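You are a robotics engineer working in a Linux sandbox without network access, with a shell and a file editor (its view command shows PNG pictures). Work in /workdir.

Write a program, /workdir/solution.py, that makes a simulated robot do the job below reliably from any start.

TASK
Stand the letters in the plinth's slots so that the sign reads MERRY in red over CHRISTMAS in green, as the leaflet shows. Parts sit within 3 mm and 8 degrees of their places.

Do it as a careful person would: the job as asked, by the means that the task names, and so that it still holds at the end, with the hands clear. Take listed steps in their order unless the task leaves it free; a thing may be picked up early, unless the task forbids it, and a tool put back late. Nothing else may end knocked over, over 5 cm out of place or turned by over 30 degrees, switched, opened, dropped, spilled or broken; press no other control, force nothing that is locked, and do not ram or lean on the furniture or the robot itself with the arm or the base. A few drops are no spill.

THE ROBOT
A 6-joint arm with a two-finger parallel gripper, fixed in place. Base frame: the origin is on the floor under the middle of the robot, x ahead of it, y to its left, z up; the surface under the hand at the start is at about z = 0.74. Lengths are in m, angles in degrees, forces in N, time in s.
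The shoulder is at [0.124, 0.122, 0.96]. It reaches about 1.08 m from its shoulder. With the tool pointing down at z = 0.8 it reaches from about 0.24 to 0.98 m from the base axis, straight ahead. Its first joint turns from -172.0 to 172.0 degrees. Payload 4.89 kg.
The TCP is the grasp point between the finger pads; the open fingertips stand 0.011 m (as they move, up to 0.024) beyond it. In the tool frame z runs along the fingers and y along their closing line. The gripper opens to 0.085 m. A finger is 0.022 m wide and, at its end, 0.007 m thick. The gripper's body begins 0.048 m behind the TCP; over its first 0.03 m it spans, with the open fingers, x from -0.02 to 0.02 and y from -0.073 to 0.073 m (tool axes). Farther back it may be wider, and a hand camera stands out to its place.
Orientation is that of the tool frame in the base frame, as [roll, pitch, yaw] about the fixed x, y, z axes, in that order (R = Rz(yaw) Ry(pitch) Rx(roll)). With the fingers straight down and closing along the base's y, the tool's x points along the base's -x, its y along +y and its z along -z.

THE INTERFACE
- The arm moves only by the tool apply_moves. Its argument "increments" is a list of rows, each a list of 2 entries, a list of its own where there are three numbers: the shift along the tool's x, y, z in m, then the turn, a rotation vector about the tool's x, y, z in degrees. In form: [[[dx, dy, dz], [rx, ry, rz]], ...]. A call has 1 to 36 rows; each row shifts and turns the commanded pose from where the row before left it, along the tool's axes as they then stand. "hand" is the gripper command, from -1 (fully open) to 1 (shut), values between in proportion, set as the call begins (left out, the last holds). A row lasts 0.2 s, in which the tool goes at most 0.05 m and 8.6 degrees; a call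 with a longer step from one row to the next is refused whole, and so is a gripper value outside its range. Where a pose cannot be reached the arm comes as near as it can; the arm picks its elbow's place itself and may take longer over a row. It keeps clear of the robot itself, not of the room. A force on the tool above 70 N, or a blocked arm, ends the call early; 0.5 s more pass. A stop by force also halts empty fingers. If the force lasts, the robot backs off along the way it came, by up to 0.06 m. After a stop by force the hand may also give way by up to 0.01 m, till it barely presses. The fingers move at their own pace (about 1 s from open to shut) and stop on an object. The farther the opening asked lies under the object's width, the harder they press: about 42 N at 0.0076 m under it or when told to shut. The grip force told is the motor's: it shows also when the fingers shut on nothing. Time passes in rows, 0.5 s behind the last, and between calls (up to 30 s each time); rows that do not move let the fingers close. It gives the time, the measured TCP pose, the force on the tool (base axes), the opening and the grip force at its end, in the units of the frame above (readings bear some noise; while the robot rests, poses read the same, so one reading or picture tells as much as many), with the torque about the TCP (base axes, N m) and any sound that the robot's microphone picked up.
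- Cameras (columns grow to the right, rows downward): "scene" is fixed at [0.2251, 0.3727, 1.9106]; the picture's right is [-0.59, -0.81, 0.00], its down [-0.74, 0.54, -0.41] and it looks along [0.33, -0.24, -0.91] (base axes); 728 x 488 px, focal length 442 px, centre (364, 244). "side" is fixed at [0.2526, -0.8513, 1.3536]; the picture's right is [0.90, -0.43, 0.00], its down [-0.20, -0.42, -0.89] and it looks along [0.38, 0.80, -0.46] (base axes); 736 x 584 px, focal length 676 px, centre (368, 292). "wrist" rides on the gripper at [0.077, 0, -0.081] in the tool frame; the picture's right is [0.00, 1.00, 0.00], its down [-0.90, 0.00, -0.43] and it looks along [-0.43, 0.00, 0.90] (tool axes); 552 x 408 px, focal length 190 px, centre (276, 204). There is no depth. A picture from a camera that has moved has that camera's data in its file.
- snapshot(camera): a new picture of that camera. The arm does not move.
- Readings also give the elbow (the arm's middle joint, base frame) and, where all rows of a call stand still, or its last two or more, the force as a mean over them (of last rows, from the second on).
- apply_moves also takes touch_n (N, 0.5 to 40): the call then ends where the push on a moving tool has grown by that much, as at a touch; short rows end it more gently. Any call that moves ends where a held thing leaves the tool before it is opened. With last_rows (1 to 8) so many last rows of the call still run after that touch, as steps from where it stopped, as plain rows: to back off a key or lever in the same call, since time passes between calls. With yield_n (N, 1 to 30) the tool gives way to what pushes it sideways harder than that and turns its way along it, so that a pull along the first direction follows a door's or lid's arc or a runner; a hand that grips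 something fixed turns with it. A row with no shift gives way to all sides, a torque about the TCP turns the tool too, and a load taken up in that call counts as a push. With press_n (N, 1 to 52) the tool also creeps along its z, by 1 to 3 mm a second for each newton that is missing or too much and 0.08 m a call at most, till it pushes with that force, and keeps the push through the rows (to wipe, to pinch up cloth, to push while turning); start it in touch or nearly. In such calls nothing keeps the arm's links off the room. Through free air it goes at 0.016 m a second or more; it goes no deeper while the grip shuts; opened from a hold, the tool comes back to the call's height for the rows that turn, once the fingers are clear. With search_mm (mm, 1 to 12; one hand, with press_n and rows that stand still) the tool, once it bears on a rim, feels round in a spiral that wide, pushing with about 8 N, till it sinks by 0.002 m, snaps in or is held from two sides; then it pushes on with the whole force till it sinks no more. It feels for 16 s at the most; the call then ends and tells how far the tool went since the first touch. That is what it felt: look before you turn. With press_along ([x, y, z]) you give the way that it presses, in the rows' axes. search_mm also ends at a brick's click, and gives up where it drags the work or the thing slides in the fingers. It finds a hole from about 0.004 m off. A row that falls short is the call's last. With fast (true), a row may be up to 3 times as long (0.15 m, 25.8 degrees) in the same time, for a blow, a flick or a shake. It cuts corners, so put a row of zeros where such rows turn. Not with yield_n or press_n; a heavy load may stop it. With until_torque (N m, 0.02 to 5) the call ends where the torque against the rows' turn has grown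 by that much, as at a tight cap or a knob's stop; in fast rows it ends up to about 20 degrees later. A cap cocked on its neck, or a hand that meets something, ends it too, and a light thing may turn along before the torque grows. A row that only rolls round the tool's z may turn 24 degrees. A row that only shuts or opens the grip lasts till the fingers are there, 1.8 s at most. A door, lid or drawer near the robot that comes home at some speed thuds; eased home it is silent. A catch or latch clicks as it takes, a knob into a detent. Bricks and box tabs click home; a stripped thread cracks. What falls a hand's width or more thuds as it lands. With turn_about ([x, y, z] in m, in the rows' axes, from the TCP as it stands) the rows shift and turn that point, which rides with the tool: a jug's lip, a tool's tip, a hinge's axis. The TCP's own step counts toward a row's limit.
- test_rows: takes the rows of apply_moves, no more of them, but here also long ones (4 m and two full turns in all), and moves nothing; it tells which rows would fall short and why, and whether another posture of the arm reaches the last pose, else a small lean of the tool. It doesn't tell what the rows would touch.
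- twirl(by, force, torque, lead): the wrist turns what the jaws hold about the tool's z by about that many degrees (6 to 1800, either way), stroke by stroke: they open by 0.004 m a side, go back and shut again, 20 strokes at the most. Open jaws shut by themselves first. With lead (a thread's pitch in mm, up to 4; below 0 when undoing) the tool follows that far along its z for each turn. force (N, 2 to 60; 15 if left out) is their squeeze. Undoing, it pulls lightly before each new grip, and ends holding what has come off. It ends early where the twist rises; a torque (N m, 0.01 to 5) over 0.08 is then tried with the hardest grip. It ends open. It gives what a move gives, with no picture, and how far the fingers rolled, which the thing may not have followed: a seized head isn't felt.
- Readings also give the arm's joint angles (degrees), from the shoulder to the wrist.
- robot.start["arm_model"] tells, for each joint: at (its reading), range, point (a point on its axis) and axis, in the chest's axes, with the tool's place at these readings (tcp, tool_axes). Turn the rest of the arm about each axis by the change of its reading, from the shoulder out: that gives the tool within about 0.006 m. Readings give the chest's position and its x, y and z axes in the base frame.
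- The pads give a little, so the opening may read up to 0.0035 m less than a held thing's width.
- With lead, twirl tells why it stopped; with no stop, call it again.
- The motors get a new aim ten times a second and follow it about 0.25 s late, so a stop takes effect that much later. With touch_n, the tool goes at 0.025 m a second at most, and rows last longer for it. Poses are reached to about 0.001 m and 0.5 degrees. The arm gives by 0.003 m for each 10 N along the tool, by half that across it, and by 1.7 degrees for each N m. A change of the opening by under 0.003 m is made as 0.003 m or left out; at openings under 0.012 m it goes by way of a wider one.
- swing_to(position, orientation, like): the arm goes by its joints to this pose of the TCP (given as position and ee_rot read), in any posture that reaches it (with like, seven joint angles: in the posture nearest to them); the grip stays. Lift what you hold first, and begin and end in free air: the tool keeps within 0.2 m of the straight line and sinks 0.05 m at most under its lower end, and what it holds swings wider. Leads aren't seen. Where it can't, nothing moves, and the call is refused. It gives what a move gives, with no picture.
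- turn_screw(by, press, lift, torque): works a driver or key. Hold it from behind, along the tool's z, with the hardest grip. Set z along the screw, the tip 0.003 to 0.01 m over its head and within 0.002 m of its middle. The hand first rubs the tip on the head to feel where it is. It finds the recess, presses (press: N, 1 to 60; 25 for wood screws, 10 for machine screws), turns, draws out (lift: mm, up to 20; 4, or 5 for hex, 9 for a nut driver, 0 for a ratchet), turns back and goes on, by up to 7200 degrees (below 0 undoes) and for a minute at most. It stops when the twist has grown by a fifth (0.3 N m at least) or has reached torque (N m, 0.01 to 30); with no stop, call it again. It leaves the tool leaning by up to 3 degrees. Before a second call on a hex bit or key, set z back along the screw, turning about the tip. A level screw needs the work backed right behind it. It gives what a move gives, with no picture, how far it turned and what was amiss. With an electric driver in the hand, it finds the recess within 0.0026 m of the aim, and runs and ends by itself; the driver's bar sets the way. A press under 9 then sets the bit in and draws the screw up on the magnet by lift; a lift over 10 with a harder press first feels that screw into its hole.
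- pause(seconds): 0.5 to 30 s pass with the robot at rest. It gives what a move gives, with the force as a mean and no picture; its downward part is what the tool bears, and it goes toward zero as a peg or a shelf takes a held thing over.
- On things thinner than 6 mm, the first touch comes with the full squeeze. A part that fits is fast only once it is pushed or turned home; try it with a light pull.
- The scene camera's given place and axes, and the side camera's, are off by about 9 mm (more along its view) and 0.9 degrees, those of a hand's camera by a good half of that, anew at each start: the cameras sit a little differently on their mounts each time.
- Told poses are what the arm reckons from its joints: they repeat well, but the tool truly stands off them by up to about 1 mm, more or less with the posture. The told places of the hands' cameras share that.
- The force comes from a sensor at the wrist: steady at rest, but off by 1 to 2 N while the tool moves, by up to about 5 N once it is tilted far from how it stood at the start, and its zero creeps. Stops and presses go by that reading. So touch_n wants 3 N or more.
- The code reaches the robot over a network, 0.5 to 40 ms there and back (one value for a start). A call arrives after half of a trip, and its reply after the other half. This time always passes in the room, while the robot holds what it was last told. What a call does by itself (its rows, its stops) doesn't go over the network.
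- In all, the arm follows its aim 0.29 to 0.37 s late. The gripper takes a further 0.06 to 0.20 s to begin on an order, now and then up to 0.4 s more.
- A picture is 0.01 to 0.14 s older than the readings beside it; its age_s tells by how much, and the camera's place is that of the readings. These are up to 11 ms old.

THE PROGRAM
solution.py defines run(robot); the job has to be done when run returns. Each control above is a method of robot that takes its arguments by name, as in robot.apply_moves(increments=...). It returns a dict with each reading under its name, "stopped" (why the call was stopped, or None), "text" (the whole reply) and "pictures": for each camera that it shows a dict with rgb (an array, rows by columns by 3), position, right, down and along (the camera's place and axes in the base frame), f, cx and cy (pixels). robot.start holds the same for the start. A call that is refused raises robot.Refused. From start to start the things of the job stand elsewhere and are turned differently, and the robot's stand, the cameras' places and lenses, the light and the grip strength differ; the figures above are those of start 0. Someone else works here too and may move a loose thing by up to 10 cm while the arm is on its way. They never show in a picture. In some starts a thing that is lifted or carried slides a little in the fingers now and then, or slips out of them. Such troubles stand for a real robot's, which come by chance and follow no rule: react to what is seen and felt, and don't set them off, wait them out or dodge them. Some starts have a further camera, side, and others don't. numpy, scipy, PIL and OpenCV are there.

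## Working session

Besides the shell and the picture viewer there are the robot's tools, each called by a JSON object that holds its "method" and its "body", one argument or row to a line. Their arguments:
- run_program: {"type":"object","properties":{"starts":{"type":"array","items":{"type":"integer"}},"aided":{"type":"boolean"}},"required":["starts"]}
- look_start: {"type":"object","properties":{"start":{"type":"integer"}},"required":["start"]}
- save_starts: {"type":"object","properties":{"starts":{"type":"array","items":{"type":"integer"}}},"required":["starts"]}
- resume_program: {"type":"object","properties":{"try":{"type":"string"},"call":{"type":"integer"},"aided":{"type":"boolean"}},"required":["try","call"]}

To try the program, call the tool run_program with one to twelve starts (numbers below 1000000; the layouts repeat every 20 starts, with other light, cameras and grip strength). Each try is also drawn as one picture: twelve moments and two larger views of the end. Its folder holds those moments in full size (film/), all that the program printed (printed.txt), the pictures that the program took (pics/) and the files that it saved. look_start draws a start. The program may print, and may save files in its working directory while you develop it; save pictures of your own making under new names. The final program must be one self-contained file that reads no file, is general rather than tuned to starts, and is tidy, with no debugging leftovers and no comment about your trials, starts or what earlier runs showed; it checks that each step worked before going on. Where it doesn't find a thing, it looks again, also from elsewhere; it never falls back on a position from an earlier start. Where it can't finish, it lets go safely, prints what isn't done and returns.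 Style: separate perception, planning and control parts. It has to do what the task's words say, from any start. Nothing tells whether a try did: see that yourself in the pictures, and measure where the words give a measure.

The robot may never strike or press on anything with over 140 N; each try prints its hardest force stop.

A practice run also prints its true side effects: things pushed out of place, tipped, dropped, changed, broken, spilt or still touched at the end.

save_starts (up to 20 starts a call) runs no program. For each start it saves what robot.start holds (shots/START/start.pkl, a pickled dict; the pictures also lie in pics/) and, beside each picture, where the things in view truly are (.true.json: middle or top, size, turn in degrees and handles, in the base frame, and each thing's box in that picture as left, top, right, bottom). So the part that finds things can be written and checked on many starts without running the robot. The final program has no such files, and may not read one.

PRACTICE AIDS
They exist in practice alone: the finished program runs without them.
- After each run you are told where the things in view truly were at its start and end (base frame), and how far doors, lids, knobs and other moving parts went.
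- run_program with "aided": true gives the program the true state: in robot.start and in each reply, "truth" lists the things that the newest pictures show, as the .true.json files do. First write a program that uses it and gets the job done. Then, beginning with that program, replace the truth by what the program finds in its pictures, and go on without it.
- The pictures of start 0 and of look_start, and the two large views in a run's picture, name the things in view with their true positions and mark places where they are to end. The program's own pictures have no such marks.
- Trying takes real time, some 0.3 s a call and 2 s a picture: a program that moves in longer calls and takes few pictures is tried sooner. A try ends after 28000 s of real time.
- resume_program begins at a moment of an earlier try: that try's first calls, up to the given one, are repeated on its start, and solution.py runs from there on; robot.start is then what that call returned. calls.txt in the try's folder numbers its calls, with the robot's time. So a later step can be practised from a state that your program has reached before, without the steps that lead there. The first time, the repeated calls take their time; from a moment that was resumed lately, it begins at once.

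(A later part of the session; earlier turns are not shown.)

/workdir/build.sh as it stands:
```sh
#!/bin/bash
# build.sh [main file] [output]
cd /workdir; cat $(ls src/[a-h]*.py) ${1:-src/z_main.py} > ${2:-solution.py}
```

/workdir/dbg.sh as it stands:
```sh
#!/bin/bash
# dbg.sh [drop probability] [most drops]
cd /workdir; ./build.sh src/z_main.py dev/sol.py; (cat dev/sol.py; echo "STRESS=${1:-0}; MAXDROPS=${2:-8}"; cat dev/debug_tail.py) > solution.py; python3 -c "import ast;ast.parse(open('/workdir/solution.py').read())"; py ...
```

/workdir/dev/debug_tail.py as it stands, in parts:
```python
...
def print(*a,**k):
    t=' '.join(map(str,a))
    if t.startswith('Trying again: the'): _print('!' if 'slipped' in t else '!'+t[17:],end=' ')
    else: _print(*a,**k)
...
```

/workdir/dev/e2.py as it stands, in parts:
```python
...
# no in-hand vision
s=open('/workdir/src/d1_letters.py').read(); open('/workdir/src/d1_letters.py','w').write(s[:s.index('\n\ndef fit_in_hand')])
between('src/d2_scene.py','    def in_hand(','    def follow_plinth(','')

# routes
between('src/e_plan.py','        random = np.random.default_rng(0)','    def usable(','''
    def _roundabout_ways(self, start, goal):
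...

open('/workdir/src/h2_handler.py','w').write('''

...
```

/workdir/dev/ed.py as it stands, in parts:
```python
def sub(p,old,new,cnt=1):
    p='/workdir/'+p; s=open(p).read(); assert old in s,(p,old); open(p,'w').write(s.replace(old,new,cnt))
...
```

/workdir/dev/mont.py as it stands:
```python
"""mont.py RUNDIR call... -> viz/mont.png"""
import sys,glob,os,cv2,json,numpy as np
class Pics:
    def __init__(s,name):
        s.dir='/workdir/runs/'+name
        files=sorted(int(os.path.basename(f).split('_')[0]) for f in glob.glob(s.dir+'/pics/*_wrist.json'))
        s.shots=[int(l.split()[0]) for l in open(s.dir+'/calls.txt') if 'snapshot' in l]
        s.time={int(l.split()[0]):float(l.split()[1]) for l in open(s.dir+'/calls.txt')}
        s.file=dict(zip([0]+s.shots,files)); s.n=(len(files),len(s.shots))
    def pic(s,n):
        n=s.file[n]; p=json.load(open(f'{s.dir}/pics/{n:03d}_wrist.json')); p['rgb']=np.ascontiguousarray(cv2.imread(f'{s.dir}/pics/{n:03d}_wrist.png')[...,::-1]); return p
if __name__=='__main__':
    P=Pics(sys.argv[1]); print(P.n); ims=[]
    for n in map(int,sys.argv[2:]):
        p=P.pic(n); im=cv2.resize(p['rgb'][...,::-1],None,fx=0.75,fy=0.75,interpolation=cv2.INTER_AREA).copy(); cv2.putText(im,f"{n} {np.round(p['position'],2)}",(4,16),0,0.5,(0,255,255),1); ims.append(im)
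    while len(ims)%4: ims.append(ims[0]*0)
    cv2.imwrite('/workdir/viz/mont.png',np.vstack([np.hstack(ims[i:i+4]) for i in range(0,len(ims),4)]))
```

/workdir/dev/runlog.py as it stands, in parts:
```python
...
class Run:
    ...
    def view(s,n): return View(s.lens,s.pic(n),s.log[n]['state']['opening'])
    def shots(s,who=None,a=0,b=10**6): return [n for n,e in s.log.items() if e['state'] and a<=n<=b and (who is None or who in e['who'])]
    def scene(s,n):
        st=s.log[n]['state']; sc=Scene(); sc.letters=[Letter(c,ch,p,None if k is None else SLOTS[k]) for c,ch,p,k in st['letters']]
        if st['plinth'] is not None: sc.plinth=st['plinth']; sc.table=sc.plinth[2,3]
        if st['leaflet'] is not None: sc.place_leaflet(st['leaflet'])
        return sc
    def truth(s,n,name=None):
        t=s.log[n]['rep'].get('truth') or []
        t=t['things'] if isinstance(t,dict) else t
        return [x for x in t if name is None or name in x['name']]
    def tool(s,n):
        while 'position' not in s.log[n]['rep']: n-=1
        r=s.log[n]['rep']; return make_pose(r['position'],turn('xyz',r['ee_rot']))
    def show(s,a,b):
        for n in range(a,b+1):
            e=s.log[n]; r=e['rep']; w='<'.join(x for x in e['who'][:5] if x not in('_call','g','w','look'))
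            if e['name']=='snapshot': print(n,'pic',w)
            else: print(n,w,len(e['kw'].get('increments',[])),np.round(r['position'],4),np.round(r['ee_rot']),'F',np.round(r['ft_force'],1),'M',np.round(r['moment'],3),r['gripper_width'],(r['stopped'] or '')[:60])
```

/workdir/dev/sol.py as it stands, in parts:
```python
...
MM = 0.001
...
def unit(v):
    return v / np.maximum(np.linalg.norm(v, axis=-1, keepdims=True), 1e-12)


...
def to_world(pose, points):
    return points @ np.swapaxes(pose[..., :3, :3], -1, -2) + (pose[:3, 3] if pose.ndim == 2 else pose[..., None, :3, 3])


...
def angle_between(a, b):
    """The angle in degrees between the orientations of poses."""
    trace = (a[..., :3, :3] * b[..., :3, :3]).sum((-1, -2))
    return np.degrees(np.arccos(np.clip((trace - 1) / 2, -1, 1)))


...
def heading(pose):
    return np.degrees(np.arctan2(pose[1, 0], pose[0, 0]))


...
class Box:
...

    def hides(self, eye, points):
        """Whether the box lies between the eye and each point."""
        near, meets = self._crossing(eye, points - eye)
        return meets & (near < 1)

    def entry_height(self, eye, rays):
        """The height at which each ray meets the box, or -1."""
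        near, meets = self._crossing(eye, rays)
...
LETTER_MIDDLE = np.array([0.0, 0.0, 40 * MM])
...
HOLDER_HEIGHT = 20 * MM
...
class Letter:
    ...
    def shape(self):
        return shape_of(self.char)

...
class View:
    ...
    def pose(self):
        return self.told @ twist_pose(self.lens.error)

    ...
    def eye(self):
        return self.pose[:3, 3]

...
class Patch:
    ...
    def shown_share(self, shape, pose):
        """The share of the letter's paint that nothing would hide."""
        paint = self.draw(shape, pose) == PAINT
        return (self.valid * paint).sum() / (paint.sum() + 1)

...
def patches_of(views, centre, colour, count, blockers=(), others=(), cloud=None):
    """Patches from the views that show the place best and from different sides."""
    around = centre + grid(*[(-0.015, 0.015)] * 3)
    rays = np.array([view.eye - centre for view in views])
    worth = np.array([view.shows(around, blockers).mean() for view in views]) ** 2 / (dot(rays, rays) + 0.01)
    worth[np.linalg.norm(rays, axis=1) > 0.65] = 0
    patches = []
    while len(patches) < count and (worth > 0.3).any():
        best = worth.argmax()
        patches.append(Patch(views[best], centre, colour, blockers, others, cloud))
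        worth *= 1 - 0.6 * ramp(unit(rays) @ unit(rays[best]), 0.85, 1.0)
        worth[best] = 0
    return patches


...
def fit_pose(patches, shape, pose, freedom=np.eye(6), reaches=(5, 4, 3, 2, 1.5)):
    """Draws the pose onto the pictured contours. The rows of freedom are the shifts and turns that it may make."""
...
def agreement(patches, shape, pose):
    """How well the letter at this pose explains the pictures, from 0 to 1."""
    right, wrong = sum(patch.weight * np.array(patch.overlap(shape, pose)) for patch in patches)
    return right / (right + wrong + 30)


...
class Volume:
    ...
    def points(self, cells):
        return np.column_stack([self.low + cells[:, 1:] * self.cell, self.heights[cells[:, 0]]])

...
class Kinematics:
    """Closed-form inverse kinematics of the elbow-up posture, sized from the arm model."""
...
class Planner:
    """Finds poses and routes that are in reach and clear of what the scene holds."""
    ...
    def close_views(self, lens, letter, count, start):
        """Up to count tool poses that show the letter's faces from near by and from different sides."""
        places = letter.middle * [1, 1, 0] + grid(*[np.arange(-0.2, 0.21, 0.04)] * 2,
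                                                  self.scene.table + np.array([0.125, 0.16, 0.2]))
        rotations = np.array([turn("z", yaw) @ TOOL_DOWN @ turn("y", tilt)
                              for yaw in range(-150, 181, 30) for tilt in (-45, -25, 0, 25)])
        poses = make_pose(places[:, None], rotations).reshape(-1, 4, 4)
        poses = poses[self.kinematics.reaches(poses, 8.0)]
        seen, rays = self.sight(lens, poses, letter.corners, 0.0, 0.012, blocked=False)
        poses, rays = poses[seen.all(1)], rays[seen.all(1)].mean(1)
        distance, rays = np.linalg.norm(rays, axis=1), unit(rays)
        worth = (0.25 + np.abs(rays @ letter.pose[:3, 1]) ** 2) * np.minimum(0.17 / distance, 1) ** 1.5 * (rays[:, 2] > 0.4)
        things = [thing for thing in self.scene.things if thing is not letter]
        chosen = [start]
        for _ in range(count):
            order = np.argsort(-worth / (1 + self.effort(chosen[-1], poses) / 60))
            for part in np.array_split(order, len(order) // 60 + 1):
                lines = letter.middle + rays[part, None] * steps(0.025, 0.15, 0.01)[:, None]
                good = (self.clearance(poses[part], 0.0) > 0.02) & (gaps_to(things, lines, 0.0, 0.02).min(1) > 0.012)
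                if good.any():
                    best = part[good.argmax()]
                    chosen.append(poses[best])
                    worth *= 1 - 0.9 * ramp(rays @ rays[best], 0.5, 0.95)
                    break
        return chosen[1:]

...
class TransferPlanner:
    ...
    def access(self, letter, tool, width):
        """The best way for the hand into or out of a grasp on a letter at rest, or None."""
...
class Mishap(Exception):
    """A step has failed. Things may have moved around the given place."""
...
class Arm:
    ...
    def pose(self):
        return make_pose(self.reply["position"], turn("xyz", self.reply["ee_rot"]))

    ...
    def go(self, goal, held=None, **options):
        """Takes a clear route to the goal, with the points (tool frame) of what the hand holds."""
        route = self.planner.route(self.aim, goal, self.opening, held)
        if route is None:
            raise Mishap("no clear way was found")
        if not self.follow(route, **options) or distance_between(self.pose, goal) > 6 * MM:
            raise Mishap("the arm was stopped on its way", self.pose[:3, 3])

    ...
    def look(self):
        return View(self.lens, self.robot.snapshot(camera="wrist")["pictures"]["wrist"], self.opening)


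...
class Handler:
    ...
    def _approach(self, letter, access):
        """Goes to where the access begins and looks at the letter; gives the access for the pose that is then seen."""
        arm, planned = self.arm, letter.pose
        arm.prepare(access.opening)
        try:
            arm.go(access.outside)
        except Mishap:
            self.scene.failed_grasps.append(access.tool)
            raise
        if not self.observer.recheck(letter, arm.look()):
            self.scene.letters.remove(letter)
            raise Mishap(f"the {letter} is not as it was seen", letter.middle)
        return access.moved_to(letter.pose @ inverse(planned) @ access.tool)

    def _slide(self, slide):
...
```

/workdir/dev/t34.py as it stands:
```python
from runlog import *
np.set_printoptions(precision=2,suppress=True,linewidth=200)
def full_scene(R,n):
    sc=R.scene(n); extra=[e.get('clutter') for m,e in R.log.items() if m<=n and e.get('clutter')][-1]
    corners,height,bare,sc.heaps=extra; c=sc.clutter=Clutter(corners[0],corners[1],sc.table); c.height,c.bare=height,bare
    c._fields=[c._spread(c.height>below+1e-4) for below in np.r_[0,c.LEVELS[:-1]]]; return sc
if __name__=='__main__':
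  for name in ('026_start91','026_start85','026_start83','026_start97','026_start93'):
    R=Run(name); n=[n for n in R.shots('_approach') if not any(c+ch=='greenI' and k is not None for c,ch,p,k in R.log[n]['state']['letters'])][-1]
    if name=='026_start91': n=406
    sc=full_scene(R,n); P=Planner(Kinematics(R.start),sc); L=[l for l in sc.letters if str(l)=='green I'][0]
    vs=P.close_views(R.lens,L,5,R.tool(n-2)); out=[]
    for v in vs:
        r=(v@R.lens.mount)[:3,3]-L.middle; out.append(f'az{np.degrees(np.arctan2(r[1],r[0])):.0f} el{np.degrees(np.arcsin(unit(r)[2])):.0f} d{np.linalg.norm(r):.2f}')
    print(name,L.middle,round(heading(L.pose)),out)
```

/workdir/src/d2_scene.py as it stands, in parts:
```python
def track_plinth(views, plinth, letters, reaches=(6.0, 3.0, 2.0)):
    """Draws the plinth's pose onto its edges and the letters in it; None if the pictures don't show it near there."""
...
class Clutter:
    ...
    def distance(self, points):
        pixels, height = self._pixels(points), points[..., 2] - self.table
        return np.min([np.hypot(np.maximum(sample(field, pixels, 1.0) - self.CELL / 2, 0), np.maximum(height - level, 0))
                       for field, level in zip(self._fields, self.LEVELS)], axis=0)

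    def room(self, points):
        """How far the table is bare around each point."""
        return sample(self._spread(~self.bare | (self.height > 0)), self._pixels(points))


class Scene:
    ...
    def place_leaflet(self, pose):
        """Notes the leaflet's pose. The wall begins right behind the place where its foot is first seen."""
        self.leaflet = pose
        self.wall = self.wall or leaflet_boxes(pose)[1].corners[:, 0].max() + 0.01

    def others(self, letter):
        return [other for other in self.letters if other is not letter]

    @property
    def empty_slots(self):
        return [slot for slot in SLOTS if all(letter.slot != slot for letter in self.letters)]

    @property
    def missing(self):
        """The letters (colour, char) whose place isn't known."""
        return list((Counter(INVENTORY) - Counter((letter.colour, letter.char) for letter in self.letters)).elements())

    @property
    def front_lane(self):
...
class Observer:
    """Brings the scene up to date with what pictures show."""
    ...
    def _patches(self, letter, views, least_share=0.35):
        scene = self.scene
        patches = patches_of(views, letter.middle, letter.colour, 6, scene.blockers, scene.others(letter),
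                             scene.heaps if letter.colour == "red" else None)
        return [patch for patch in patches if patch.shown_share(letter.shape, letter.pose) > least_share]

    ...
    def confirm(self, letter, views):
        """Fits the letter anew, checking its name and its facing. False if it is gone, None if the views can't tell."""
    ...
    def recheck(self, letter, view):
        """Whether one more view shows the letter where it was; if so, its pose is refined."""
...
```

View /workdir/viz/mont.png

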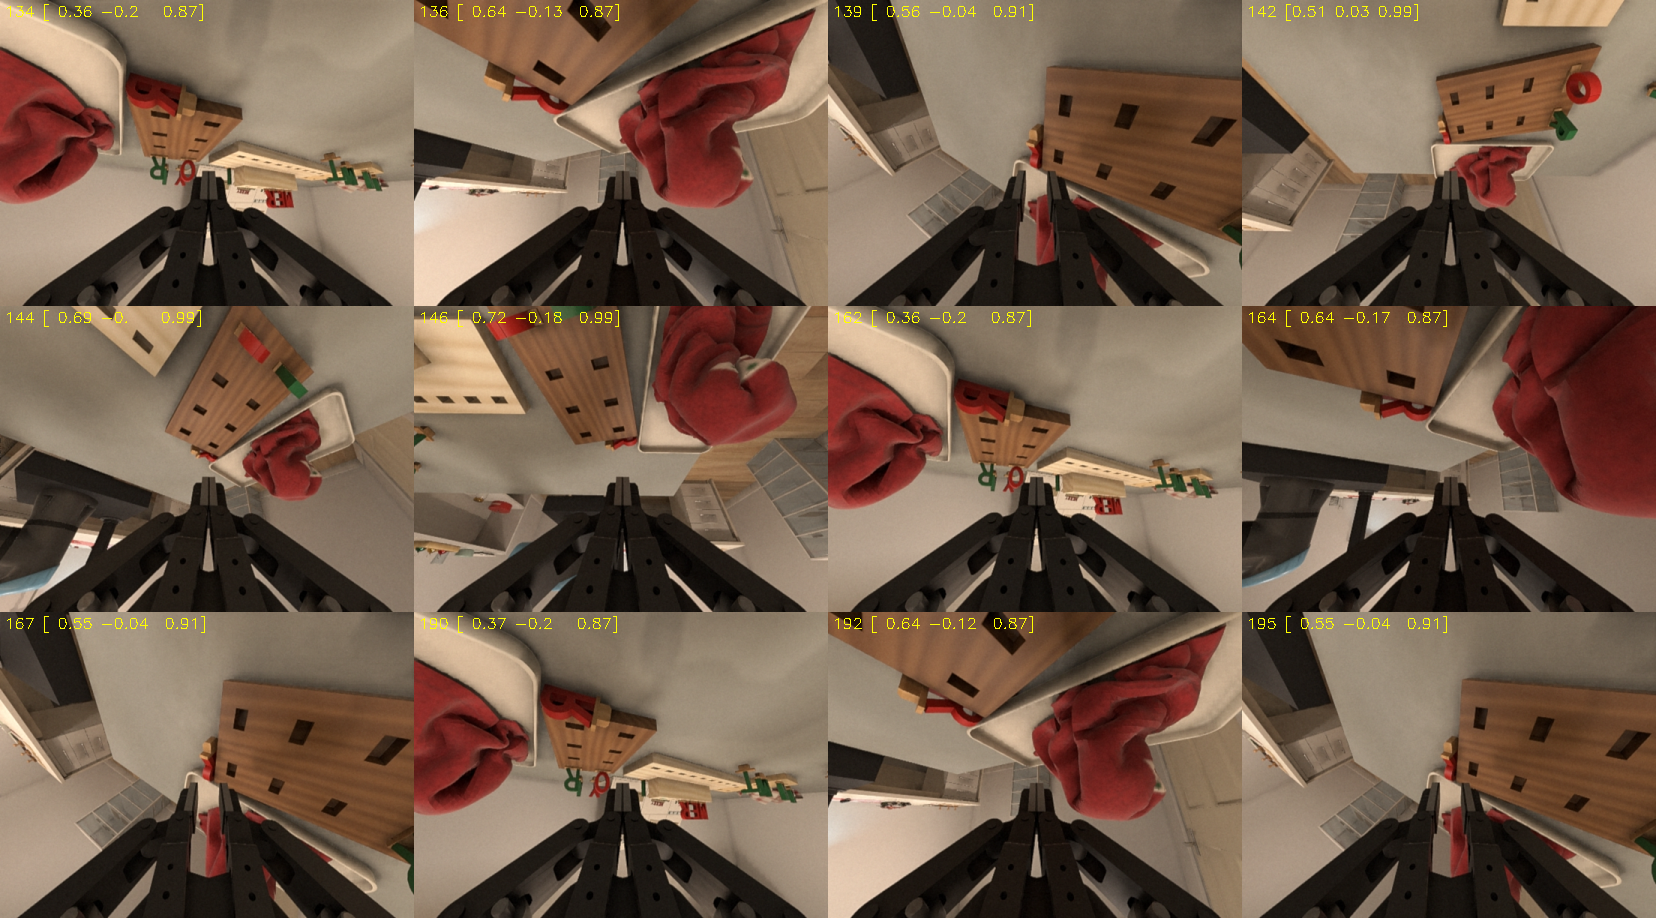

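```bash
cd /workdir; grep -n "failed_grasps" -B8 -A8 src/f_grasp.py; grep -n "def sample" -A14 src/*.py; grep -n "core\|HOLDER_HEIGHT" src/b_parts.py; sed -n 1,80p dev/debug_tail.py
```

```text
158-        """A cost for tool poses that lean or are near the joints' limits; infinite if they can't be held."""
159-        slack = np.minimum(self.kinematics.slack(tools), self.kinematics.slack(shifted(tools, LIFT * UP)))
160-        lean = np.degrees(np.arccos(np.clip(-tools[:, 2, 2], -1, 1)))
161-        return np.where((slack > 2) & (lean < 76), (lean / 45) ** 2 + lean / 45 + np.maximum(1 - slack / 15, 0), np.inf)
162-
163-    def _setbacks(self, tools):
164-        """A cost for tool poses like those in which the hand has failed before."""
165-        return sum(3 * np.exp(-(distance_between(tools, failed) / 0.015) ** 2 - (angle_between(tools, failed) / 25) ** 2)
166:                   for failed in self.scene.failed_grasps)
167-
168-    def access(self, letter, tool, width):
169-        """The best way for the hand into or out of a grasp on a letter at rest, or None."""
170-        underside = max(to_world(letter.pose, letter.shape.skin)[:, 2].min(), self.scene.table)
171-        gripping = self._clearance(tool, width)
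172-        if gripping < self.margin or hand_at(width).lowest(tool) < underside + 1.2 * MM:
173-            return None
174-        best = None
src/c_view.py:6:def sample(image, pixels, outside=0.0):
src/c_view.py-7-    """The image's values at subpixel places of any shape (..., 2)."""
src/c_view.py-8-    flat = pixels.reshape(-1, 2).astype(np.float32)
src/c_view.py-9-    padded = np.zeros((len(flat) // 1024 + 1, 1024, 2), np.float32)
src/c_view.py-10-    padded.reshape(-1, 2)[:len(flat)] = flat
src/c_view.py-11-    values = cv2.remap(image, padded, None, cv2.INTER_LINEAR, borderMode=cv2.BORDER_CONSTANT, borderValue=outside)
src/c_view.py-12-    return values.reshape((-1,) + image.shape[2:])[:len(flat)].reshape(pixels.shape[:-1] + image.shape[2:])
src/c_view.py-13-
src/c_view.py-14-
src/c_view.py-15-def ramp(values, low, high):
src/c_view.py-16-    return np.clip((values - low) / (high - low), 0, 1)
src/c_view.py-17-
src/c_view.py-18-
src/c_view.py-19-def told_pose(picture):
src/c_view.py-20-    axes = np.stack([picture["right"], picture["down"], picture["along"]], 1)
22:HOLDER_HEIGHT = 20 * MM
135:        self.core = on_layers(flat[self.flat_distance(flat, self.paint_field) < 0], (-3 * MM, 3 * MM))


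import pickle, sys, time, traceback, copy
LOG=[]; _run=run; _Job=Job; STATE={}
def _who(n=2):
    f=sys._getframe(n); out=[]
    while f and len(out)<7:
        out.append(f.f_code.co_name); f=f.f_back
    return out
_print=print
def print(*a,**k):
    t=' '.join(map(str,a))
    if t.startswith('Trying again: the'): _print('!' if 'slipped' in t else '!'+t[17:],end=' ')
    else: _print(*a,**k)
def _snap():
    j=STATE.get('job')
    if not j: return {}
    sc,h=j.scene,j.handler
    return dict(plinth=sc.plinth,leaflet=sc.leaflet,error=j.arm.lens.error,tint=j.arm.lens.table_tint,opening=j.arm.opening,letters=[(l.colour,l.char,l.pose,SLOTS.index(l.slot) if l.slot else None) for l in sc.letters],
        held=h.letter and (h.letter.colour,h.letter.char,h.grasp.pose,h.grasp.width,None))
class Proxy:
    def __init__(s,r): s.r=r; s.start=r.start; s.Refused=r.Refused; s.n=0
    def __getattr__(s,name):
        def call(**kw):
            s.n+=1; who=_who(); rep=getattr(s.r,name)(**kw)
            LOG.append(dict(n=s.n,name=name,who=who,kw=kw,rep={k:v for k,v in rep.items() if k!='pictures'},state=_snap() if name=='snapshot' else None,cpu=time.process_time()))
            if rep.get('stopped') and not any(x in who for x in('_put_down','_slide')) and '_push_home' not in who and 'left the tool' not in rep['stopped']: print(f'\n  [{s.n}] STOP',who[2],str(rep['stopped'])[8:70])
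            return rep
        return call
class Job(_Job):
    def __init__(s,r):
        super().__init__(r); STATE['job']=s; STATE['r']=r
def _wrap(cls,name,after):
    f=getattr(cls,name)
    def g(self,*a,**k):
        r=f(self,*a,**k); after(self,r,*a); return r
    g.__name__='w'; setattr(cls,name,g)
NOTE=[]
def _pre(cls,name,before):
    f=getattr(cls,name)
    def g(self,*a,**k):
        before(self,*a)
        try: return f(self,*a,**k)
        finally:
            print(' '.join(NOTE),end='; '); NOTE.clear()
    setattr(cls,name,g)
def _lean(t): return np.degrees(np.arccos(np.clip(-t[2,2],-1,1)))
_pre(Handler,'carry_out',lambda s,t:NOTE.append(f"{STATE['r'].n} {'drag' if t.pressed else 'push'} {t.letter} {(t.shift[:2]/MM).round()}") if isinstance(t,Slide) else NOTE.append(f"{STATE['r'].n} {t.letter.colour[0]}{t.letter.char}{'' if t.slot else '>t'} {'F' if t.grasp.by_faces else 'E%d/'%(t.grasp.width/MM)}{_lean(t.take.tool):.0f}{' pull' if t.pull.any() else ''}"))
def _rel(s,leave):
    d=(s.arm.pose[:3,3]-leave.tool[:3,3])/MM; np.abs(d).max()>1.9 and NOTE.append(f'd{d[0]:.1f},{d[1]:.1f},{d[2]:.1f}')
_f=Handler._release
def _r2(s,leave): _rel(s,leave); return _f(s,leave)
Handler._release=_r2
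def _rv(s,r,*a):
    c=s.scene.clutter; LOG[-1]['clutter']=(c.corners,c.height.copy(),c.bare.copy(),s.scene.heaps.astype(np.float32)[::4])
    if s.scene.missing: print(f"  [{STATE['r'].n}] review: missing",[c[0]+ch for c,ch in s.scene.missing])
_wrap(Observer,'review',_rv)
def _cs(s,r):
    if s.scene.empty_slots: print('  check: empty',[str(x) for x in s.scene.empty_slots])
_wrap(Lookout,'check_sign',_cs)
RNG=np.random.default_rng(1)
_hv=Handler._insert
def _hv2(s,slot,leave):
    global DROPS
    if RNG.random()<STRESS and DROPS<MAXDROPS:
        DROPS+=1; arm=s.arm; goal=shifted(leave.tool,0.075*UP); held=to_world(inverse(s.grasp.pose),s.letter.shape.skin)
        route=arm.planner.route(arm.aim,goal,arm.opening,held) or []; stops=[arm.aim,*route]
        way=np.concatenate([arm.planner.line(a,b) for a,b in zip(stops,stops[1:])]+[shifted(goal,-steps(0,0.075-LIFT,0.012)[:,None]*UP)])
        k=int((len(way)-1)*(1-RNG.random()**1.6)); k0=max(k-3,0); arm.go(way[k0],held)
        nxt=way[min(k+4,len(way)-1)]; arm.command=None
        arm.follow([nxt],step=0.045,hand=float(1-2*(s.grasp.width+0.008)/0.085)); arm.rise(0.05); arm.set_opening(0.0); NOTE.append(f'DROP{k}/{len(way)}'); s._check_hold()
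    return _hv(s,slot,leave)
Handler._insert=_hv2; DROPS=0
_adv=Job._advance; MOVES=0
def _adv2(s,letter,slot):
    global MOVES
    if STRESS and MOVES<2 and not letter.views and not letter.staged and letter.pose[2,3]<s.scene.table+0.002 and RNG.random()<0.2:
        MOVES+=1; d=turn('z',RNG.uniform(0,360))@[RNG.uniform(0.01,0.1),0,0]; letter.pose=shifted(letter.pose,d); print(f'MOVED{np.linalg.norm(d)/MM:.0f}',end=' ')
    if STRESS and not NOTE and not STATE.get('pm') and slot and letter.views==() and RNG.random()<0.07:
        STATE['pm']=1; d=turn('z',RNG.uniform(0,360))@[RNG.uniform(0.01,0.1),0,0]; d[0]=np.clip(d[0],-0.03,0.015); s.scene.place_plinth(shifted(s.scene.plinth,d)); print('PLINTH',(d[:2]/MM).round(),end=' ')
```

```bash
cd /workdir; ./dbg.sh 0 0
```

```text
(no output)
```

{"method": "run_program", "body": {
  "starts": [104,100,105],
  "aided": true
}}

```text
start 104: the program ran to its end; ended at 975 s after 451 calls; force stops 0; side effects: none; picture: runs/029_start104/film.png
truly, at the start (base frame, m): red letter m middle [0.809, 0.511, 0.776], turned 79.0 degrees; red letter e middle [0.807, -0.064, 0.776], turned -85.0 degrees; red letter r middle [0.474, 0.077, 0.776], turned 78.0 degrees; red letter r middle [0.5, -0.179, 0.759], turned -77.0 degrees; red letter y middle [0.848, -0.029, 0.776], turned -97.0 degrees; green letter c middle [0.399, 0.52, 0.776], turned 34.0 degrees; green letter h middle [0.537, 0.731, 0.776], turned -92.0 degrees; green letter r middle [0.71, -0.136, 0.782], turned -78.0 degrees; green letter i middle [0.729, 0.094, 0.776], turned 76.0 degrees; green letter s middle [0.854, 0.537, 0.776], turned -140.0 degrees; green letter t middle [0.512, 0.257, 0.776], turned 169.0 degrees; green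 letter m middle [0.522, 0.387, 0.776], turned 101.0 degrees; green letter a middle [0.861, -0.08, 0.776], turned 26.0 degrees; green letter s middle [0.382, 0.425, 0.776], turned 139.0 degrees; stepped sign plinth middle [0.634, 0.21, 0.781], turned -90.0 degrees; leaflet middle [0.886, 0.227, 0.873], turned -89.0 degrees
truly, at the end (base frame, m): red letter m middle [0.674, 0.302, 0.844], turned 90.0 degrees; red letter e middle [0.674, 0.256, 0.844], turned -90.0 degrees; red letter r middle [0.674, 0.21, 0.844], turned -90.0 degrees; red letter r middle [0.674, 0.164, 0.844], turned -90.0 degrees; red letter y middle [0.674, 0.118, 0.844], turned -90.0 degrees; green letter c middle [0.598, 0.394, 0.788], turned -90.0 degrees; green letter h middle [0.598, 0.348, 0.788], turned -90.0 degrees; green letter r middle [0.598, 0.302, 0.788], turned -90.0 degrees; green letter i middle [0.598, 0.257, 0.788], turned -90.0 degrees; green letter s middle [0.598, 0.21, 0.788], turned -90.0 degrees; green letter t middle [0.598, 0.165, 0.788], turned 90.0 degrees; green letter m middle [0.598, 0.118, 0.788], turned -90.0 degrees; green letter a middle [0.598, 0.072, 0.788], turned 90.0 degrees; green letter s middle [0.598, 0.026, 0.788], turned -90.0 degrees; stepped sign plinth middle [0.634, 0.21, 0.781], turned -90.0 degrees; red letter o middle [0.695, -0.066, 0.782], turned -78.0 degrees
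77 rM F0; 96 rE F0; 116 rR F0; 136 rR>t F30; ! red R is not as it was seen. 
  [168] STOP _take in row 11: the force on the tool changed by as much as was ask
164 rR>t F30; ! red R could not be picked up. 194 rR>t F10; 212 rR F49; 231 rY F0; 251 gC F0; 270 gH F0; 289 gR F0; 313 gI F30; 333 gS F15; 352 gT F0; 371 gM F0; 391 gA F0; 410 gS F0; The sign reads MERRY CHRISTMAS.
calls 451 cpu 56 t 974.8

start 100: the program ran to its end; ended at 977 s after 452 calls; force stops 0; side effects: none; picture: runs/029_start100/film.png
truly, at the start (base frame, m): red letter m middle [0.812, 0.368, 0.776], turned 91.0 degrees; red letter e middle [0.584, -0.234, 0.782], turned -90.0 degrees; red letter r middle [0.457, -0.261, 0.776], turned 95.0 degrees; red letter r middle [0.838, -0.375, 0.776], turned -144.0 degrees; red letter y middle [0.644, -0.306, 0.782], turned -90.0 degrees; green letter c middle [0.495, 0.193, 0.776], turned -157.0 degrees; green letter h middle [0.36, 0.218, 0.776], turned -91.0 degrees; green letter r middle [0.845, -0.214, 0.776], turned 132.0 degrees; green letter i middle [0.527, -0.136, 0.746], turned 53.0 degrees; green letter s middle [0.506, 0.097, 0.776], turned -20.0 degrees; green letter t middle [0.402, 0.377, 0.776], turned 62.0 degrees; green letter m middle [0.676, 0.524, 0.75], turned 176.0 degrees; green letter a middle [0.79, -0.251, 0.776], turned -31.0 degrees; green letter s middle [0.809, 0.44, 0.776], turned -18.0 degrees; stepped sign plinth middle [0.634, 0.06, 0.781], turned -90.0 degrees; red letter o middle [0.704, -0.234, 0.782], turned -90.0 degrees
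truly, at the end (base frame, m): red letter m middle [0.674, 0.152, 0.844], turned -90.0 degrees; red letter e middle [0.674, 0.106, 0.844], turned -90.0 degrees; red letter r middle [0.674, 0.014, 0.844], turned -90.0 degrees; red letter r middle [0.674, 0.06, 0.844], turned -90.0 degrees; red letter y middle [0.674, -0.032, 0.844], turned 90.0 degrees; green letter c middle [0.598, 0.244, 0.788], turned -90.0 degrees; green letter h middle [0.598, 0.198, 0.788], turned 90.0 degrees; green letter r middle [0.598, 0.152, 0.788], turned -90.0 degrees; green letter i middle [0.598, 0.106, 0.788], turned 90.0 degrees; green letter s middle [0.598, -0.124, 0.788], turned -90.0 degrees; green letter t middle [0.598, 0.014, 0.788], turned 90.0 degrees; green letter m middle [0.598, -0.032, 0.788], turned -90.0 degrees; green letter a middle [0.598, -0.078, 0.788], turned 90.0 degrees; green letter s middle [0.598, 0.06, 0.788], turned -90.0 degrees; stepped sign plinth middle [0.634, 0.06, 0.781], turned -90.0 degrees; green letter n middle [0.524, 0.354, 0.782], turned -90.0 degrees
77 rM F0; 96 rE F0; 115 rR F0; 135 rR F0; 156 rY F0; 175 gC F0; 195 gH F0; 214 gR F0; 237 gI>t E8/45; 258 gI F0; 277 gS F0; 296 gT F0; 315 gM>t E38/19; ! green M is not where it was. 356 gM>t E38/45; 373 gM F0; 393 gA F0; 412 gS F0; The sign reads MERRY CHRISTMAS.
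calls 452 cpu 54 t 976.8

start 105: the program ran to its end; ended at 924 s after 432 calls; force stops 0; side effects: none; picture: runs/029_start105/film.png
truly, at the start (base frame, m): red letter m middle [0.518, 0.692, 0.776], turned -23.0 degrees; red letter e middle [0.48, -0.11, 0.776], turned 15.0 degrees; red letter r middle [0.53, 0.162, 0.776], turned -108.0 degrees; red letter r middle [0.952, -0.07, 0.776], turned 160.0 degrees; red letter y middle [0.853, -0.038, 0.776], turned 38.0 degrees; green letter c middle [0.823, 0.751, 0.776], turned 41.0 degrees; green letter h middle [0.489, 0.418, 0.776], turned -143.0 degrees; green letter r middle [0.78, 0.079, 0.776], turned 52.0 degrees; green letter i middle [0.577, -0.108, 0.782], turned -88.0 degrees; green letter s middle [0.547, 0.383, 0.776], turned -120.0 degrees; green letter t middle [0.487, 0.286, 0.776], turned 78.0 degrees; green letter m middle [0.78, 0.433, 0.776], turned -120.0 degrees; green letter a middle [0.896, -0.142, 0.776], turned -80.0 degrees; green letter s middle [0.882, 0.524, 0.776], turned 37.0 degrees; stepped sign plinth middle [0.684, 0.26, 0.781], turned -90.0 degrees; red letter o middle [0.755, -0.029, 0.782], turned -88.0 degrees
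truly, at the end (base frame, m): red letter m middle [0.724, 0.352, 0.844], turned 90.0 degrees; red letter e middle [0.724, 0.306, 0.844], turned -90.0 degrees; red letter r middle [0.724, 0.215, 0.844], turned -90.0 degrees; red letter r middle [0.724, 0.26, 0.844], turned -90.0 degrees; red letter y middle [0.724, 0.168, 0.844], turned -90.0 degrees; green letter c middle [0.648, 0.444, 0.788], turned -90.0 degrees; green letter h middle [0.648, 0.398, 0.788], turned -90.0 degrees; green letter r middle [0.648, 0.352, 0.788], turned -90.0 degrees; green letter i middle [0.648, 0.306, 0.788], turned -90.0 degrees; green letter s middle [0.648, 0.261, 0.788], turned -90.0 degrees; green letter t middle [0.648, 0.214, 0.788], turned -90.0 degrees; green letter m middle [0.648, 0.168, 0.788], turned 90.0 degrees; green letter a middle [0.648, 0.122, 0.788], turned -90.0 degrees; green letter s middle [0.648, 0.076, 0.788], turned -91.0 degrees; stepped sign plinth middle [0.684, 0.26, 0.781], turned -90.0 degrees; dark letter holder middle [0.666, -0.068, 0.75], turned -88.0 degrees
77 rM F0; 96 rE F0; 116 rR F0; 136 rR F0; 155 rY F0; 174 gC F45; ! plinth is not where it was. 215 gC F0; 235 gH F0; 254 gR F0; 279 gI F0; 298 gS F0; 317 gT F0; 336 gM F0; 357 gA F0; 376 gS>t F30; 393 gS F0; The sign reads MERRY CHRISTMAS.
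calls 432 cpu 53 t 924.0
```

```bash
cd /workdir/dev; export OMP_NUM_THREADS=1 OPENBLAS_NUM_THREADS=1; cat > t36.py <<'EOF'
from t34 import *
def hides(c,eye,points):
    share=np.minimum((eye[2]-c.table-HOLDER_HEIGHT)/np.maximum(eye[2]-points[...,2],MM),1)
    return (c.distance(eye+share[...,None]*(points-eye))<MM)&(c.distance(points)>MM)
if __name__=='__main__':
    R=Run('029_start104')
    for n in R.shots(None,130,215):
        if not ('inspect' in R.log[n]['who'] or '_approach' in R.log[n]['who']): continue
        sc=full_scene(R,n); Ls=[l for l in sc.letters if str(l)=='red R' and not l.slot]
        if not Ls: continue
        L=Ls[0]; v=R.view(n); O=Observer(sc); ps=O._patches(L,[v],0.25)
        out=''
        if ps:
            p=fit_pose(ps,L.shape,L.pose,np.eye(6)[[0,1,5]],(4,3,2)); out=f'agree {agreement(ps,L.shape,L.pose):.2f} -> {agreement(ps,L.shape,p):.2f} d {np.linalg.norm(to_world(p,LETTER_MIDDLE)-L.middle)/MM:.1f} a {angle_between(p,L.pose):.1f}'
        print(n,R.log[n]['who'][1:4],np.round(L.middle*1000,1),np.round(Rotation.from_matrix(L.pose[:3,:3]).as_euler('xyz',degrees=True)),'hid %.2f'%hides(sc.clutter,v.eye,to_world(L.pose,L.shape.core)).mean(),out)
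    print(R.truth(134,'red letter r'))
    R.show(162,171)
    R=Run('029_start105'); R.show(172,196)
    R=Run('029_start100'); R.show(312,340)
EOF
python t36.py
```

```text
134 ['_visit', 'inspect', '_advance'] [ 501.6 -181.7  758.6] [178. -87. -76.] hid 0.01 agree 0.93 -> 0.94 d 1.1 a 0.2
136 ['_visit', 'inspect', '_advance'] [ 501.6 -181.7  758.6] [178. -87. -76.] hid 0.38 agree 0.54 -> 0.54 d 2.1 a 1.7
139 ['_approach', '_take', 'carry_out'] [ 499.1 -182.4  761.2] [ 97. -62.   4.] hid 0.07 agree 0.59 -> 0.65 d 4.8 a 3.0
162 ['_visit', 'inspect', '_advance'] [ 501.5 -181.8  759. ] [169. -86. -66.] hid 0.00 agree 0.92 -> 0.94 d 1.4 a 0.5
164 ['_visit', 'inspect', '_advance'] [ 501.5 -181.8  759. ] [169. -86. -66.] hid 0.35 agree 0.54 -> 0.53 d 1.5 a 2.2
167 ['_approach', '_take', 'carry_out'] [ 498.9 -182.4  761.1] [ 97. -62.   5.] hid 0.06 agree 0.74 -> 0.73 d 1.7 a 0.4
192 ['_visit', 'inspect', '_advance'] [ 501.  -182.6  761.7] [100. -70.   3.] hid 0.01 agree 0.78 -> 0.79 d 1.8 a 2.0
194 ['_visit', 'inspect', '_advance'] [ 501.  -182.6  761.7] [100. -70.   3.] hid 0.01 agree 0.75 -> 0.75 d 2.2 a 0.2
197 ['_approach', '_take', 'carry_out'] [ 501.6 -182.1  758.2] [161. -85. -56.] hid 0.11 agree 0.81 -> 0.83 d 0.7 a 2.3
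209 ['_visit', 'inspect', '_advance'] [360.7 263.7 757.6] [180. -85. -30.] hid 0.00 agree 0.91 -> 0.94 d 0.8 a 2.4
212 ['_visit', 'inspect', '_advance'] [360.7 263.7 757.6] [180. -85. -30.] hid 0.00 agree 0.95 -> 0.96 d 0.6 a 0.0
215 ['_approach', '_take', 'carry_out'] [360.6 263.1 757.8] [-174.  -86.  -37.] hid 0.00 agree 0.94 -> 0.96 d 1.1 a 0.9
[{'name': 'red letter r', 'centre': [0.674, 0.21, 0.844], 'size': [0.04, 0.013, 0.073], 'yaw': -90.0, 'tilt': 0, 'foot_top_z': [0.808, 0.881]}, {'name': 'red letter r', 'centre': [0.5, -0.179, 0.759], 'size': [0.04, 0.013, 0.073], 'yaw': -77.0, 'tilt': 94, 'foot_top_z': [0.736, 0.781]}]
162 pic _visit<inspect<_advance<_adv2
163 follow<go<_visit<inspect 31 [ 0.58 -0.22  0.86] [-180.   45.   60.] F [-0.8  0.  -1.5] M [-0.06  0.01  0.04] 0.0 
164 pic _visit<inspect<_advance<_adv2
165 set_opening<prepare<_approach<_take 2 [ 0.58 -0.22  0.86] [-180.   45.   60.] F [-0.6  0.1 -1.1] M [-0.03  0.01  0.03] 0.0187 
166 follow<go<_approach<_take 32 [ 0.54 -0.14  0.86] [151. -10. -72.] F [-0.4 -0.5 -1. ] M [ 0.09  0.01 -0.03] 0.0187 
167 pic _approach<_take<carry_out
168 follow<_take<carry_out 11 [ 0.51 -0.16  0.8 ] [147.  -9. -71.] F [-0.6 -0.5  0.8] M [ 0.12 -0.01 -0.03] 0.0192 stopped in row 11: the force on the tool changed by as much 
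169 follow<_take<carry_out 8 [ 0.55 -0.14  0.85] [147.  -9. -71.] F [-1.  -0.7 -1.4] M [ 0.1  -0.01 -0.04] 0.0187 
170 set_opening<prepare<_visit<_views_of 2 [ 0.55 -0.14  0.85] [147.  -9. -71.] F [-1.  -0.8 -0.7] M [ 0.14 -0.07 -0.05] 0.0 
171 follow<go<_visit<_views_of 8 [ 0.46 -0.18  0.95] [180.  -0. -90.] F [ 0.4  0.  -0.9] M [ 0.02  0.06 -0.03] 0.0 
172 pic _visit<inspect<_advance<_adv2
173 follow<go<_visit<inspect 8 [0.74 0.79 0.87] [ 180.   45. -150.] F [0.6 1.3 0.2] M [-0.12  0.05 -0.13] 0.0 
174 pic _visit<inspect<_advance<_adv2
175 set_opening<prepare<_approach<_take 2 [0.74 0.79 0.87] [ 180.   45. -150.] F [0.8 1.1 0.3] M [-0.11  0.07 -0.1 ] 0.03 
176 follow<go<_approach<_take 4 [0.79 0.72 0.85] [ 180.   45. -140.] F [0.6 1.4 0.4] M [-0.16  0.07 -0.12] 0.03 
177 pic _approach<_take<carry_out
178 follow<_take<carry_out 10 [0.81 0.74 0.79] [ 180.   45. -139.] F [0.5 0.9 1.1] M [-0.14  0.1  -0.09] 0.03 
179 set_opening<_take<carry_out 2 [0.81 0.74 0.79] [ 180.   45. -139.] F [0.6 1.1 1.1] M [-0.15  0.09 -0.11] 0.0122 
180 set_opening<_take<carry_out 1 [0.81 0.74 0.79] [ 180.   45. -139.] F [0.9 1.  1.3] M [-0.14  0.12 -0.08] 0.0122 
181 follow<_lift<_take<carry_out 8 [0.81 0.74 0.82] [ 180.   45. -139.] F [0.9 1.1 0.2] M [-0.11  0.09 -0.09] 0.0122 
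182 follow<go<_carry<_carry_over 31 [0.65 0.46 0.88] [180.  45.  90.] F [-2.5  1.  -0.4] M [-0.18 -0.24  0.29] 0.0122 
183 pic _aim_anew<_insert<_hv2<carry_out
184 follow<go<_carry<_insert 7 [0.65 0.46 0.83] [180.  45.  90.] F [-3.1  0.5 -0.4] M [-0.12 -0.31  0.36] 0.0122 
185 pic _aim_anew<_insert<_hv2<carry_out
186 follow<go<_carry<_carry_over 28 [0.32 0.4  0.85] [180.  45. 180.] F [-0.1  0.2  0.9] M [-0.04  0.07 -0.04] 0.0122 
187 follow<_put_down<let_go<_advance 13 [0.32 0.4  0.8 ] [180.  45. 180.] F [-0.2  0.6  0.8] M [-0.07  0.02 -0.09] 0.0122 
188 follow<_put_down<let_go<_advance 14 [0.32 0.4  0.79] [180.  45. 180.] F [-0.1  0.9  1.4] M [-0.09 -0.07 -0.09] 0.0122 stopped in row 10: the force on the tool changed by as much 
189 set_opening<_release<_r2<_put_down 2 [0.32 0.4  0.79] [180.  45. 180.] F [-0.3  0.9  0.5] M [-0.1  -0.02 -0.1 ] 0.03 
190 follow<_release<_r2<_put_down 7 [0.29 0.4  0.85] [-180.   45. -180.] F [-0.1  0.1  0.1] M [-0.02 -0.03 -0.05] 0.03 
191 set_opening<prepare<_visit<_views_of 2 [0.29 0.4  0.85] [-180.   45. -180.] F [-0.1  0.3  0.2] M [-0.03 -0.03 -0.07] 0.0 
192 follow<go<_visit<_views_of 8 [0.52 0.42 0.95] [-180.   25. -179.] F [-0.3  0.  -0.2] M [-0.03 -0.07 -0.02] 0.0 
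193 pic _visit<_views_of<search<_advance
194 follow<go<_visit<_views_of 6 [0.58 0.26 0.95] [-180.   25. -180.] F [0.  0.6 0.2] M [-0.09  0.01 -0.06] 0.0 
195 pic _visit<_views_of<search<_advance
196 follow<go<_visit<_views_of 10 [0.79 0.21 0.95] [-180.   -0.  135.] F [-0.5  0.6 -0.3] M [-0.1  -0.07  0.  ] 0.0 
312 follow<go<_visit<inspect 19 [0.68 0.57 0.86] [180.  25. -90.] F [-0.5 -1.5 -1.7] M [ 0.29 -0.06 -0.07] 0.0 
313 pic _visit<inspect<_advance<_adv2
314 follow<go<_visit<inspect 24 [0.72 0.57 0.86] [180.  45. 150.] F [-1.9  0.2 -2.7] M [-0.2  -0.47  0.11] 0.0 
315 pic _visit<inspect<_advance<_adv2
316 set_opening<prepare<_approach<_take 2 [0.72 0.57 0.86] [180.  45. 150.] F [-1.7  0.  -2.6] M [-0.17 -0.44  0.1 ] 0.0565 
317 follow<go<_approach<_take 14 [0.68 0.57 0.85] [-178.   20.   88.] F [-0.7 -0.7  0.2] M [ 0.14 -0.12  0.  ] 0.0565 
318 pic _approach<_take<carry_out
319 follow<_take<carry_out 11 [0.68 0.55 0.77] [-178.   19.   88.] F [-1.  -0.2  0.6] M [ 0.06 -0.15  0.04] 0.0565 
320 set_opening<_take<carry_out 2 [0.68 0.55 0.77] [-178.   19.   88.] F [-1.1 -0.3  0.9] M [ 0.06 -0.18  0.04] 0.0389 
321 set_opening<_take<carry_out 1 [0.68 0.55 0.77] [-178.   19.   88.] F [-1.   0.   0.6] M [ 0.01 -0.16  0.04] 0.0389 
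322 follow<_lift<_take<carry_out 8 [0.68 0.55 0.8 ] [-178.   19.   88.] F [-1.1 -0.6 -0.5] M [ 0.09 -0.17  0.01] 0.0389 
323 follow<go<_carry<_carry_over 24 [0.41 0.19 0.87] [180. -60. 120.] F [ 0.9 -0.6 -1.6] M [0.21 0.2  0.  ] 0.0389 
324 follow<_put_down<carry_out 14 [0.41 0.19 0.82] [-180.  -60.  120.] F [ 1.1 -1.1 -0.9] M [0.18 0.15 0.02] 0.0389 
325 follow<_put_down<carry_out 14 [0.41 0.19 0.81] [-180.  -60.  120.] F [ 0.4 -0.7 -0.6] M [ 0.18  0.12 -0.02] 0.0389 stopped in row 9: the force on the tool changed by as much a
326 set_opening<_release<_r2<_put_down 2 [0.41 0.19 0.81] [-180.  -60.  120.] F [ 0.8 -0.7 -0.6] M [0.14 0.12 0.02] 0.0561 
327 follow<_release<_r2<_put_down 5 [0.42 0.17 0.85] [-180.  -60.  120.] F [ 0.7 -0.5 -1.4] M [ 0.18  0.16 -0.01] 0.0561 
328 set_opening<prepare<_visit<inspect 2 [0.42 0.17 0.85] [-180.  -60.  120.] F [ 0.8 -0.5 -1.6] M [0.2  0.18 0.  ] 0.0 
329 follow<go<_visit<inspect 20 [0.44 0.28 0.86] [-180.   45.  150.] F [-1.7 -0.4 -2.5] M [-0.11 -0.4   0.15] 0.0 
330 pic _visit<inspect<_advance<_adv2
331 follow<go<_visit<inspect 26 [0.48 0.2  0.86] [-180.   45.  -90.] F [-0.5 -0.9 -2.1] M [ 0.29  0.01 -0.09] 0.0 
332 pic _visit<inspect<_advance<_adv2
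333 follow<go<_visit<_views_of 13 [0.41 0.2  0.95] [180.   0. -45.] F [-0.6 -1.  -1.3] M [ 0.16 -0.11 -0.05] 0.0 
334 pic _visit<_views_of<search<_advance
335 follow<go<_visit<_views_of 10 [0.41 0.1  0.95] [180.  25. -90.] F [-0.4 -1.  -1.4] M [ 0.22 -0.02 -0.07] 0.0 
336 pic _visit<_views_of<search<_advance
337 follow<go<_visit<_views_of 10 [0.57 0.15 0.95] [-180.   25.  -45.] F [-0.5 -1.4 -0.4] M [ 0.21 -0.06 -0.14] 0.0 
338 pic _visit<_views_of<search<_advance
339 follow<go<_visit<_views_of 10 [0.51 0.31 0.95] [-180.   25.    0.] F [ 0.1 -1.1  0.8] M [ 0.17 -0.05 -0.1 ] 0.0 
340 pic _visit<_views_of<search<_advance
```

```bash
cd /workdir/dev; export OMP_NUM_THREADS=1 OPENBLAS_NUM_THREADS=1; cp sol.py sol_before.py; cat > e.py <<'EOF'
from ed import *
sub('src/d2_scene.py','''    def room(self, points):
''','''    def hides(self, eye, points):
        """Whether each point lies beside the things and below a holder's top, with one of them between it and the eye."""
        share = np.minimum((eye[2] - self.table - HOLDER_HEIGHT) / np.maximum(eye[2] - points[:, 2], MM), 1)
        return (self.distance(eye + share[:, None] * (points - eye)) < MM) & (self.distance(points) > MM)

    def room(self, points):
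''')
sub('src/d2_scene.py','''    @property
    def empty_slots(self):
''','''    def is_screened(self, letter, eye):
        """Whether the clutter hides so much of the letter from the eye that a fit would go astray."""
        return self.clutter is not None and self.clutter.hides(eye, to_world(letter.pose, letter.shape.core)).mean() > 0.2

    @property
    def empty_slots(self):
''')
sub('src/d2_scene.py','''        patches = patches_of(views, letter.middle, letter.colour, 6, scene.blockers, scene.others(letter),
''','''        views = [view for view in views if not scene.is_screened(letter, view.eye)]
        patches = patches_of(views, letter.middle, letter.colour, 6, scene.blockers, scene.others(letter),
''')
sub('src/d1_letters.py','''    rays = np.array([view.eye - centre for view in views])
''','''    rays = np.reshape([view.eye - centre for view in views], (-1, 3))
''')
sub('src/e_plan.py','''                if good.any():
                    best = part[good.argmax()]
                    chosen.append''','''                best = next((k for k in part[good]
                             if not self.scene.is_screened(letter, letter.middle + distance[k] * rays[k])), None)
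                if best is not None:
                    chosen.append''')
sub('src/h2_handler.py','''        try:
            arm.go(access.outside)
        except Mishap:
            self.scene.failed_grasps.append(access.tool)
            raise
        if not self.observer.recheck(letter, arm.look()):
            self.scene.letters.remove(letter)
            raise Mishap(f"the {letter} is not as it was seen", letter.middle)
''','''        try:
            arm.go(access.outside)
            if not self.observer.recheck(letter, arm.look()):
                self.scene.letters.remove(letter)
                raise Mishap(f"the {letter} is not as it was seen", letter.middle)
        except Mishap:
            self.scene.failed_grasps.append(access.tool)
            raise
''')
EOF
python e.py; cd ..; ./build.sh src/z_main.py dev/sol.py; awk 'length>125' dev/sol.py; cd dev
cat > t37.py <<'EOF'
from t34 import *
import glob
# over logged runs: how often are inspection / approach views screened, and how does the agreement go with the hidden share?
rows=[]
for d in sorted(glob.glob('/workdir/runs/02[0679]_start*')):
    name=os.path.basename(d)
    try: R=Run(name); full_scene(R,10**6 if False else R.shots()[-1])
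    except Exception as e: continue
    for n in R.shots():
        w=R.log[n]['who']
        if not ('inspect' in w or '_approach' in w): continue
        sc=full_scene(R,n); tool=R.tool(n); eye=(tool@R.lens.mount)[:3,3]
        for L in sc.letters:
            if L.slot or np.linalg.norm(L.middle-eye)>0.22: continue
            h=sc.clutter.hides(eye,to_world(L.pose,L.shape.core)).mean()
            if h>0.1:
                v=R.view(n); ps=[p for p in patches_of([v],L.middle,L.colour,1,sc.blockers,sc.others(L)) if p.shown_share(L.shape,L.pose)>0.35]
                if ps: print(name,n,'insp' if 'inspect' in w else 'appr',L,np.round(L.middle,3),'tilt',round(L.tilt),'hid %.2f'%h,'agree %.2f'%agreement(ps,L.shape,L.pose))
R=Run('029_start104'); sc=full_scene(R,134); P=Planner(Kinematics(R.start),sc); L=[l for l in sc.letters if str(l)=='red R' and not l.slot][0]
t=time.time()
for v in P.close_views(R.lens,L,2,R.tool(132)):
    e=(v@R.lens.mount)[:3,3]; r=e-L.middle; print(f'az{np.degrees(np.arctan2(r[1],r[0])):.0f} el{np.degrees(np.arcsin(unit(r)[2])):.0f} d{np.linalg.norm(r):.2f}',sc.clutter.hides(e,to_world(L.pose,L.shape.core)).mean())
print(time.time()-t, Observer(sc)._patches(L,[]), Observer(sc).confirm(L,[R.view(134),R.view(136)]))
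EOF
timeout 550 python t37.py
```

```text
020_start52 327 appr green C [0.67 0.24 0.75] tilt 90 hid 0.15 agree 0.92
020_start57 553 appr green C [0.58 0.33 0.75] tilt 90 hid 0.11 agree 0.87
020_start59 119 insp red E [ 0.56 -0.09  0.76] tilt 95 hid 0.24 agree 0.70
026_start85 204 appr red R [0.83 0.03 0.75] tilt 90 hid 0.15 agree 0.91
027_start79 94 insp red E [ 0.56 -0.09  0.76] tilt 95 hid 0.25 agree 0.74
029_start104 136 insp red R [ 0.5  -0.18  0.76] tilt 93 hid 0.38 agree 0.54
029_start104 164 insp red R [ 0.5  -0.18  0.76] tilt 94 hid 0.35 agree 0.54
029_start104 197 appr red R [ 0.5  -0.18  0.76] tilt 95 hid 0.11 agree 0.81
az-173 el38 d0.18 0.007575757575757576
az32 el63 d0.17 0.16666666666666666
0.07404708862304688 [] None
```

```bash
cd /workdir/dev; export OMP_NUM_THREADS=1; python mont.py 029_start105 183 185 193 195; python - <<'EOF'
from runlog import *
R=Run('029_start105')
for n in (183,185):
    sc=R.scene(n); p=track_plinth([R.view(n)],sc.plinth,sc.letters); print(n,np.round(sc.plinth[:3,3]*1000,1),round(heading(sc.plinth),2),None if p is None else (np.round(p[:3,3]*1000,1),round(heading(p),2)))
for n in R.shots(None,186,240)[::4]: sc=R.scene(n); print(n,np.round(sc.plinth[:3,3]*1000,1),round(heading(sc.plinth),2))
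EOF
```

```text
(138, 137)
183 [682.8 260.1 739.7] 0.07 (array([683.1, 260. , 739.7]), np.float64(-0.03))
185 [683.1 260.  739.7] -0.03 None
193 [683.1 260.  739.7] -0.03
201 [683.1 260.  739.7] -0.03
209 [683.1 260.  739.7] -0.03
219 [682.9 260.  739.7] -0.04
235 [683.  260.3 739.7] -0.02
```

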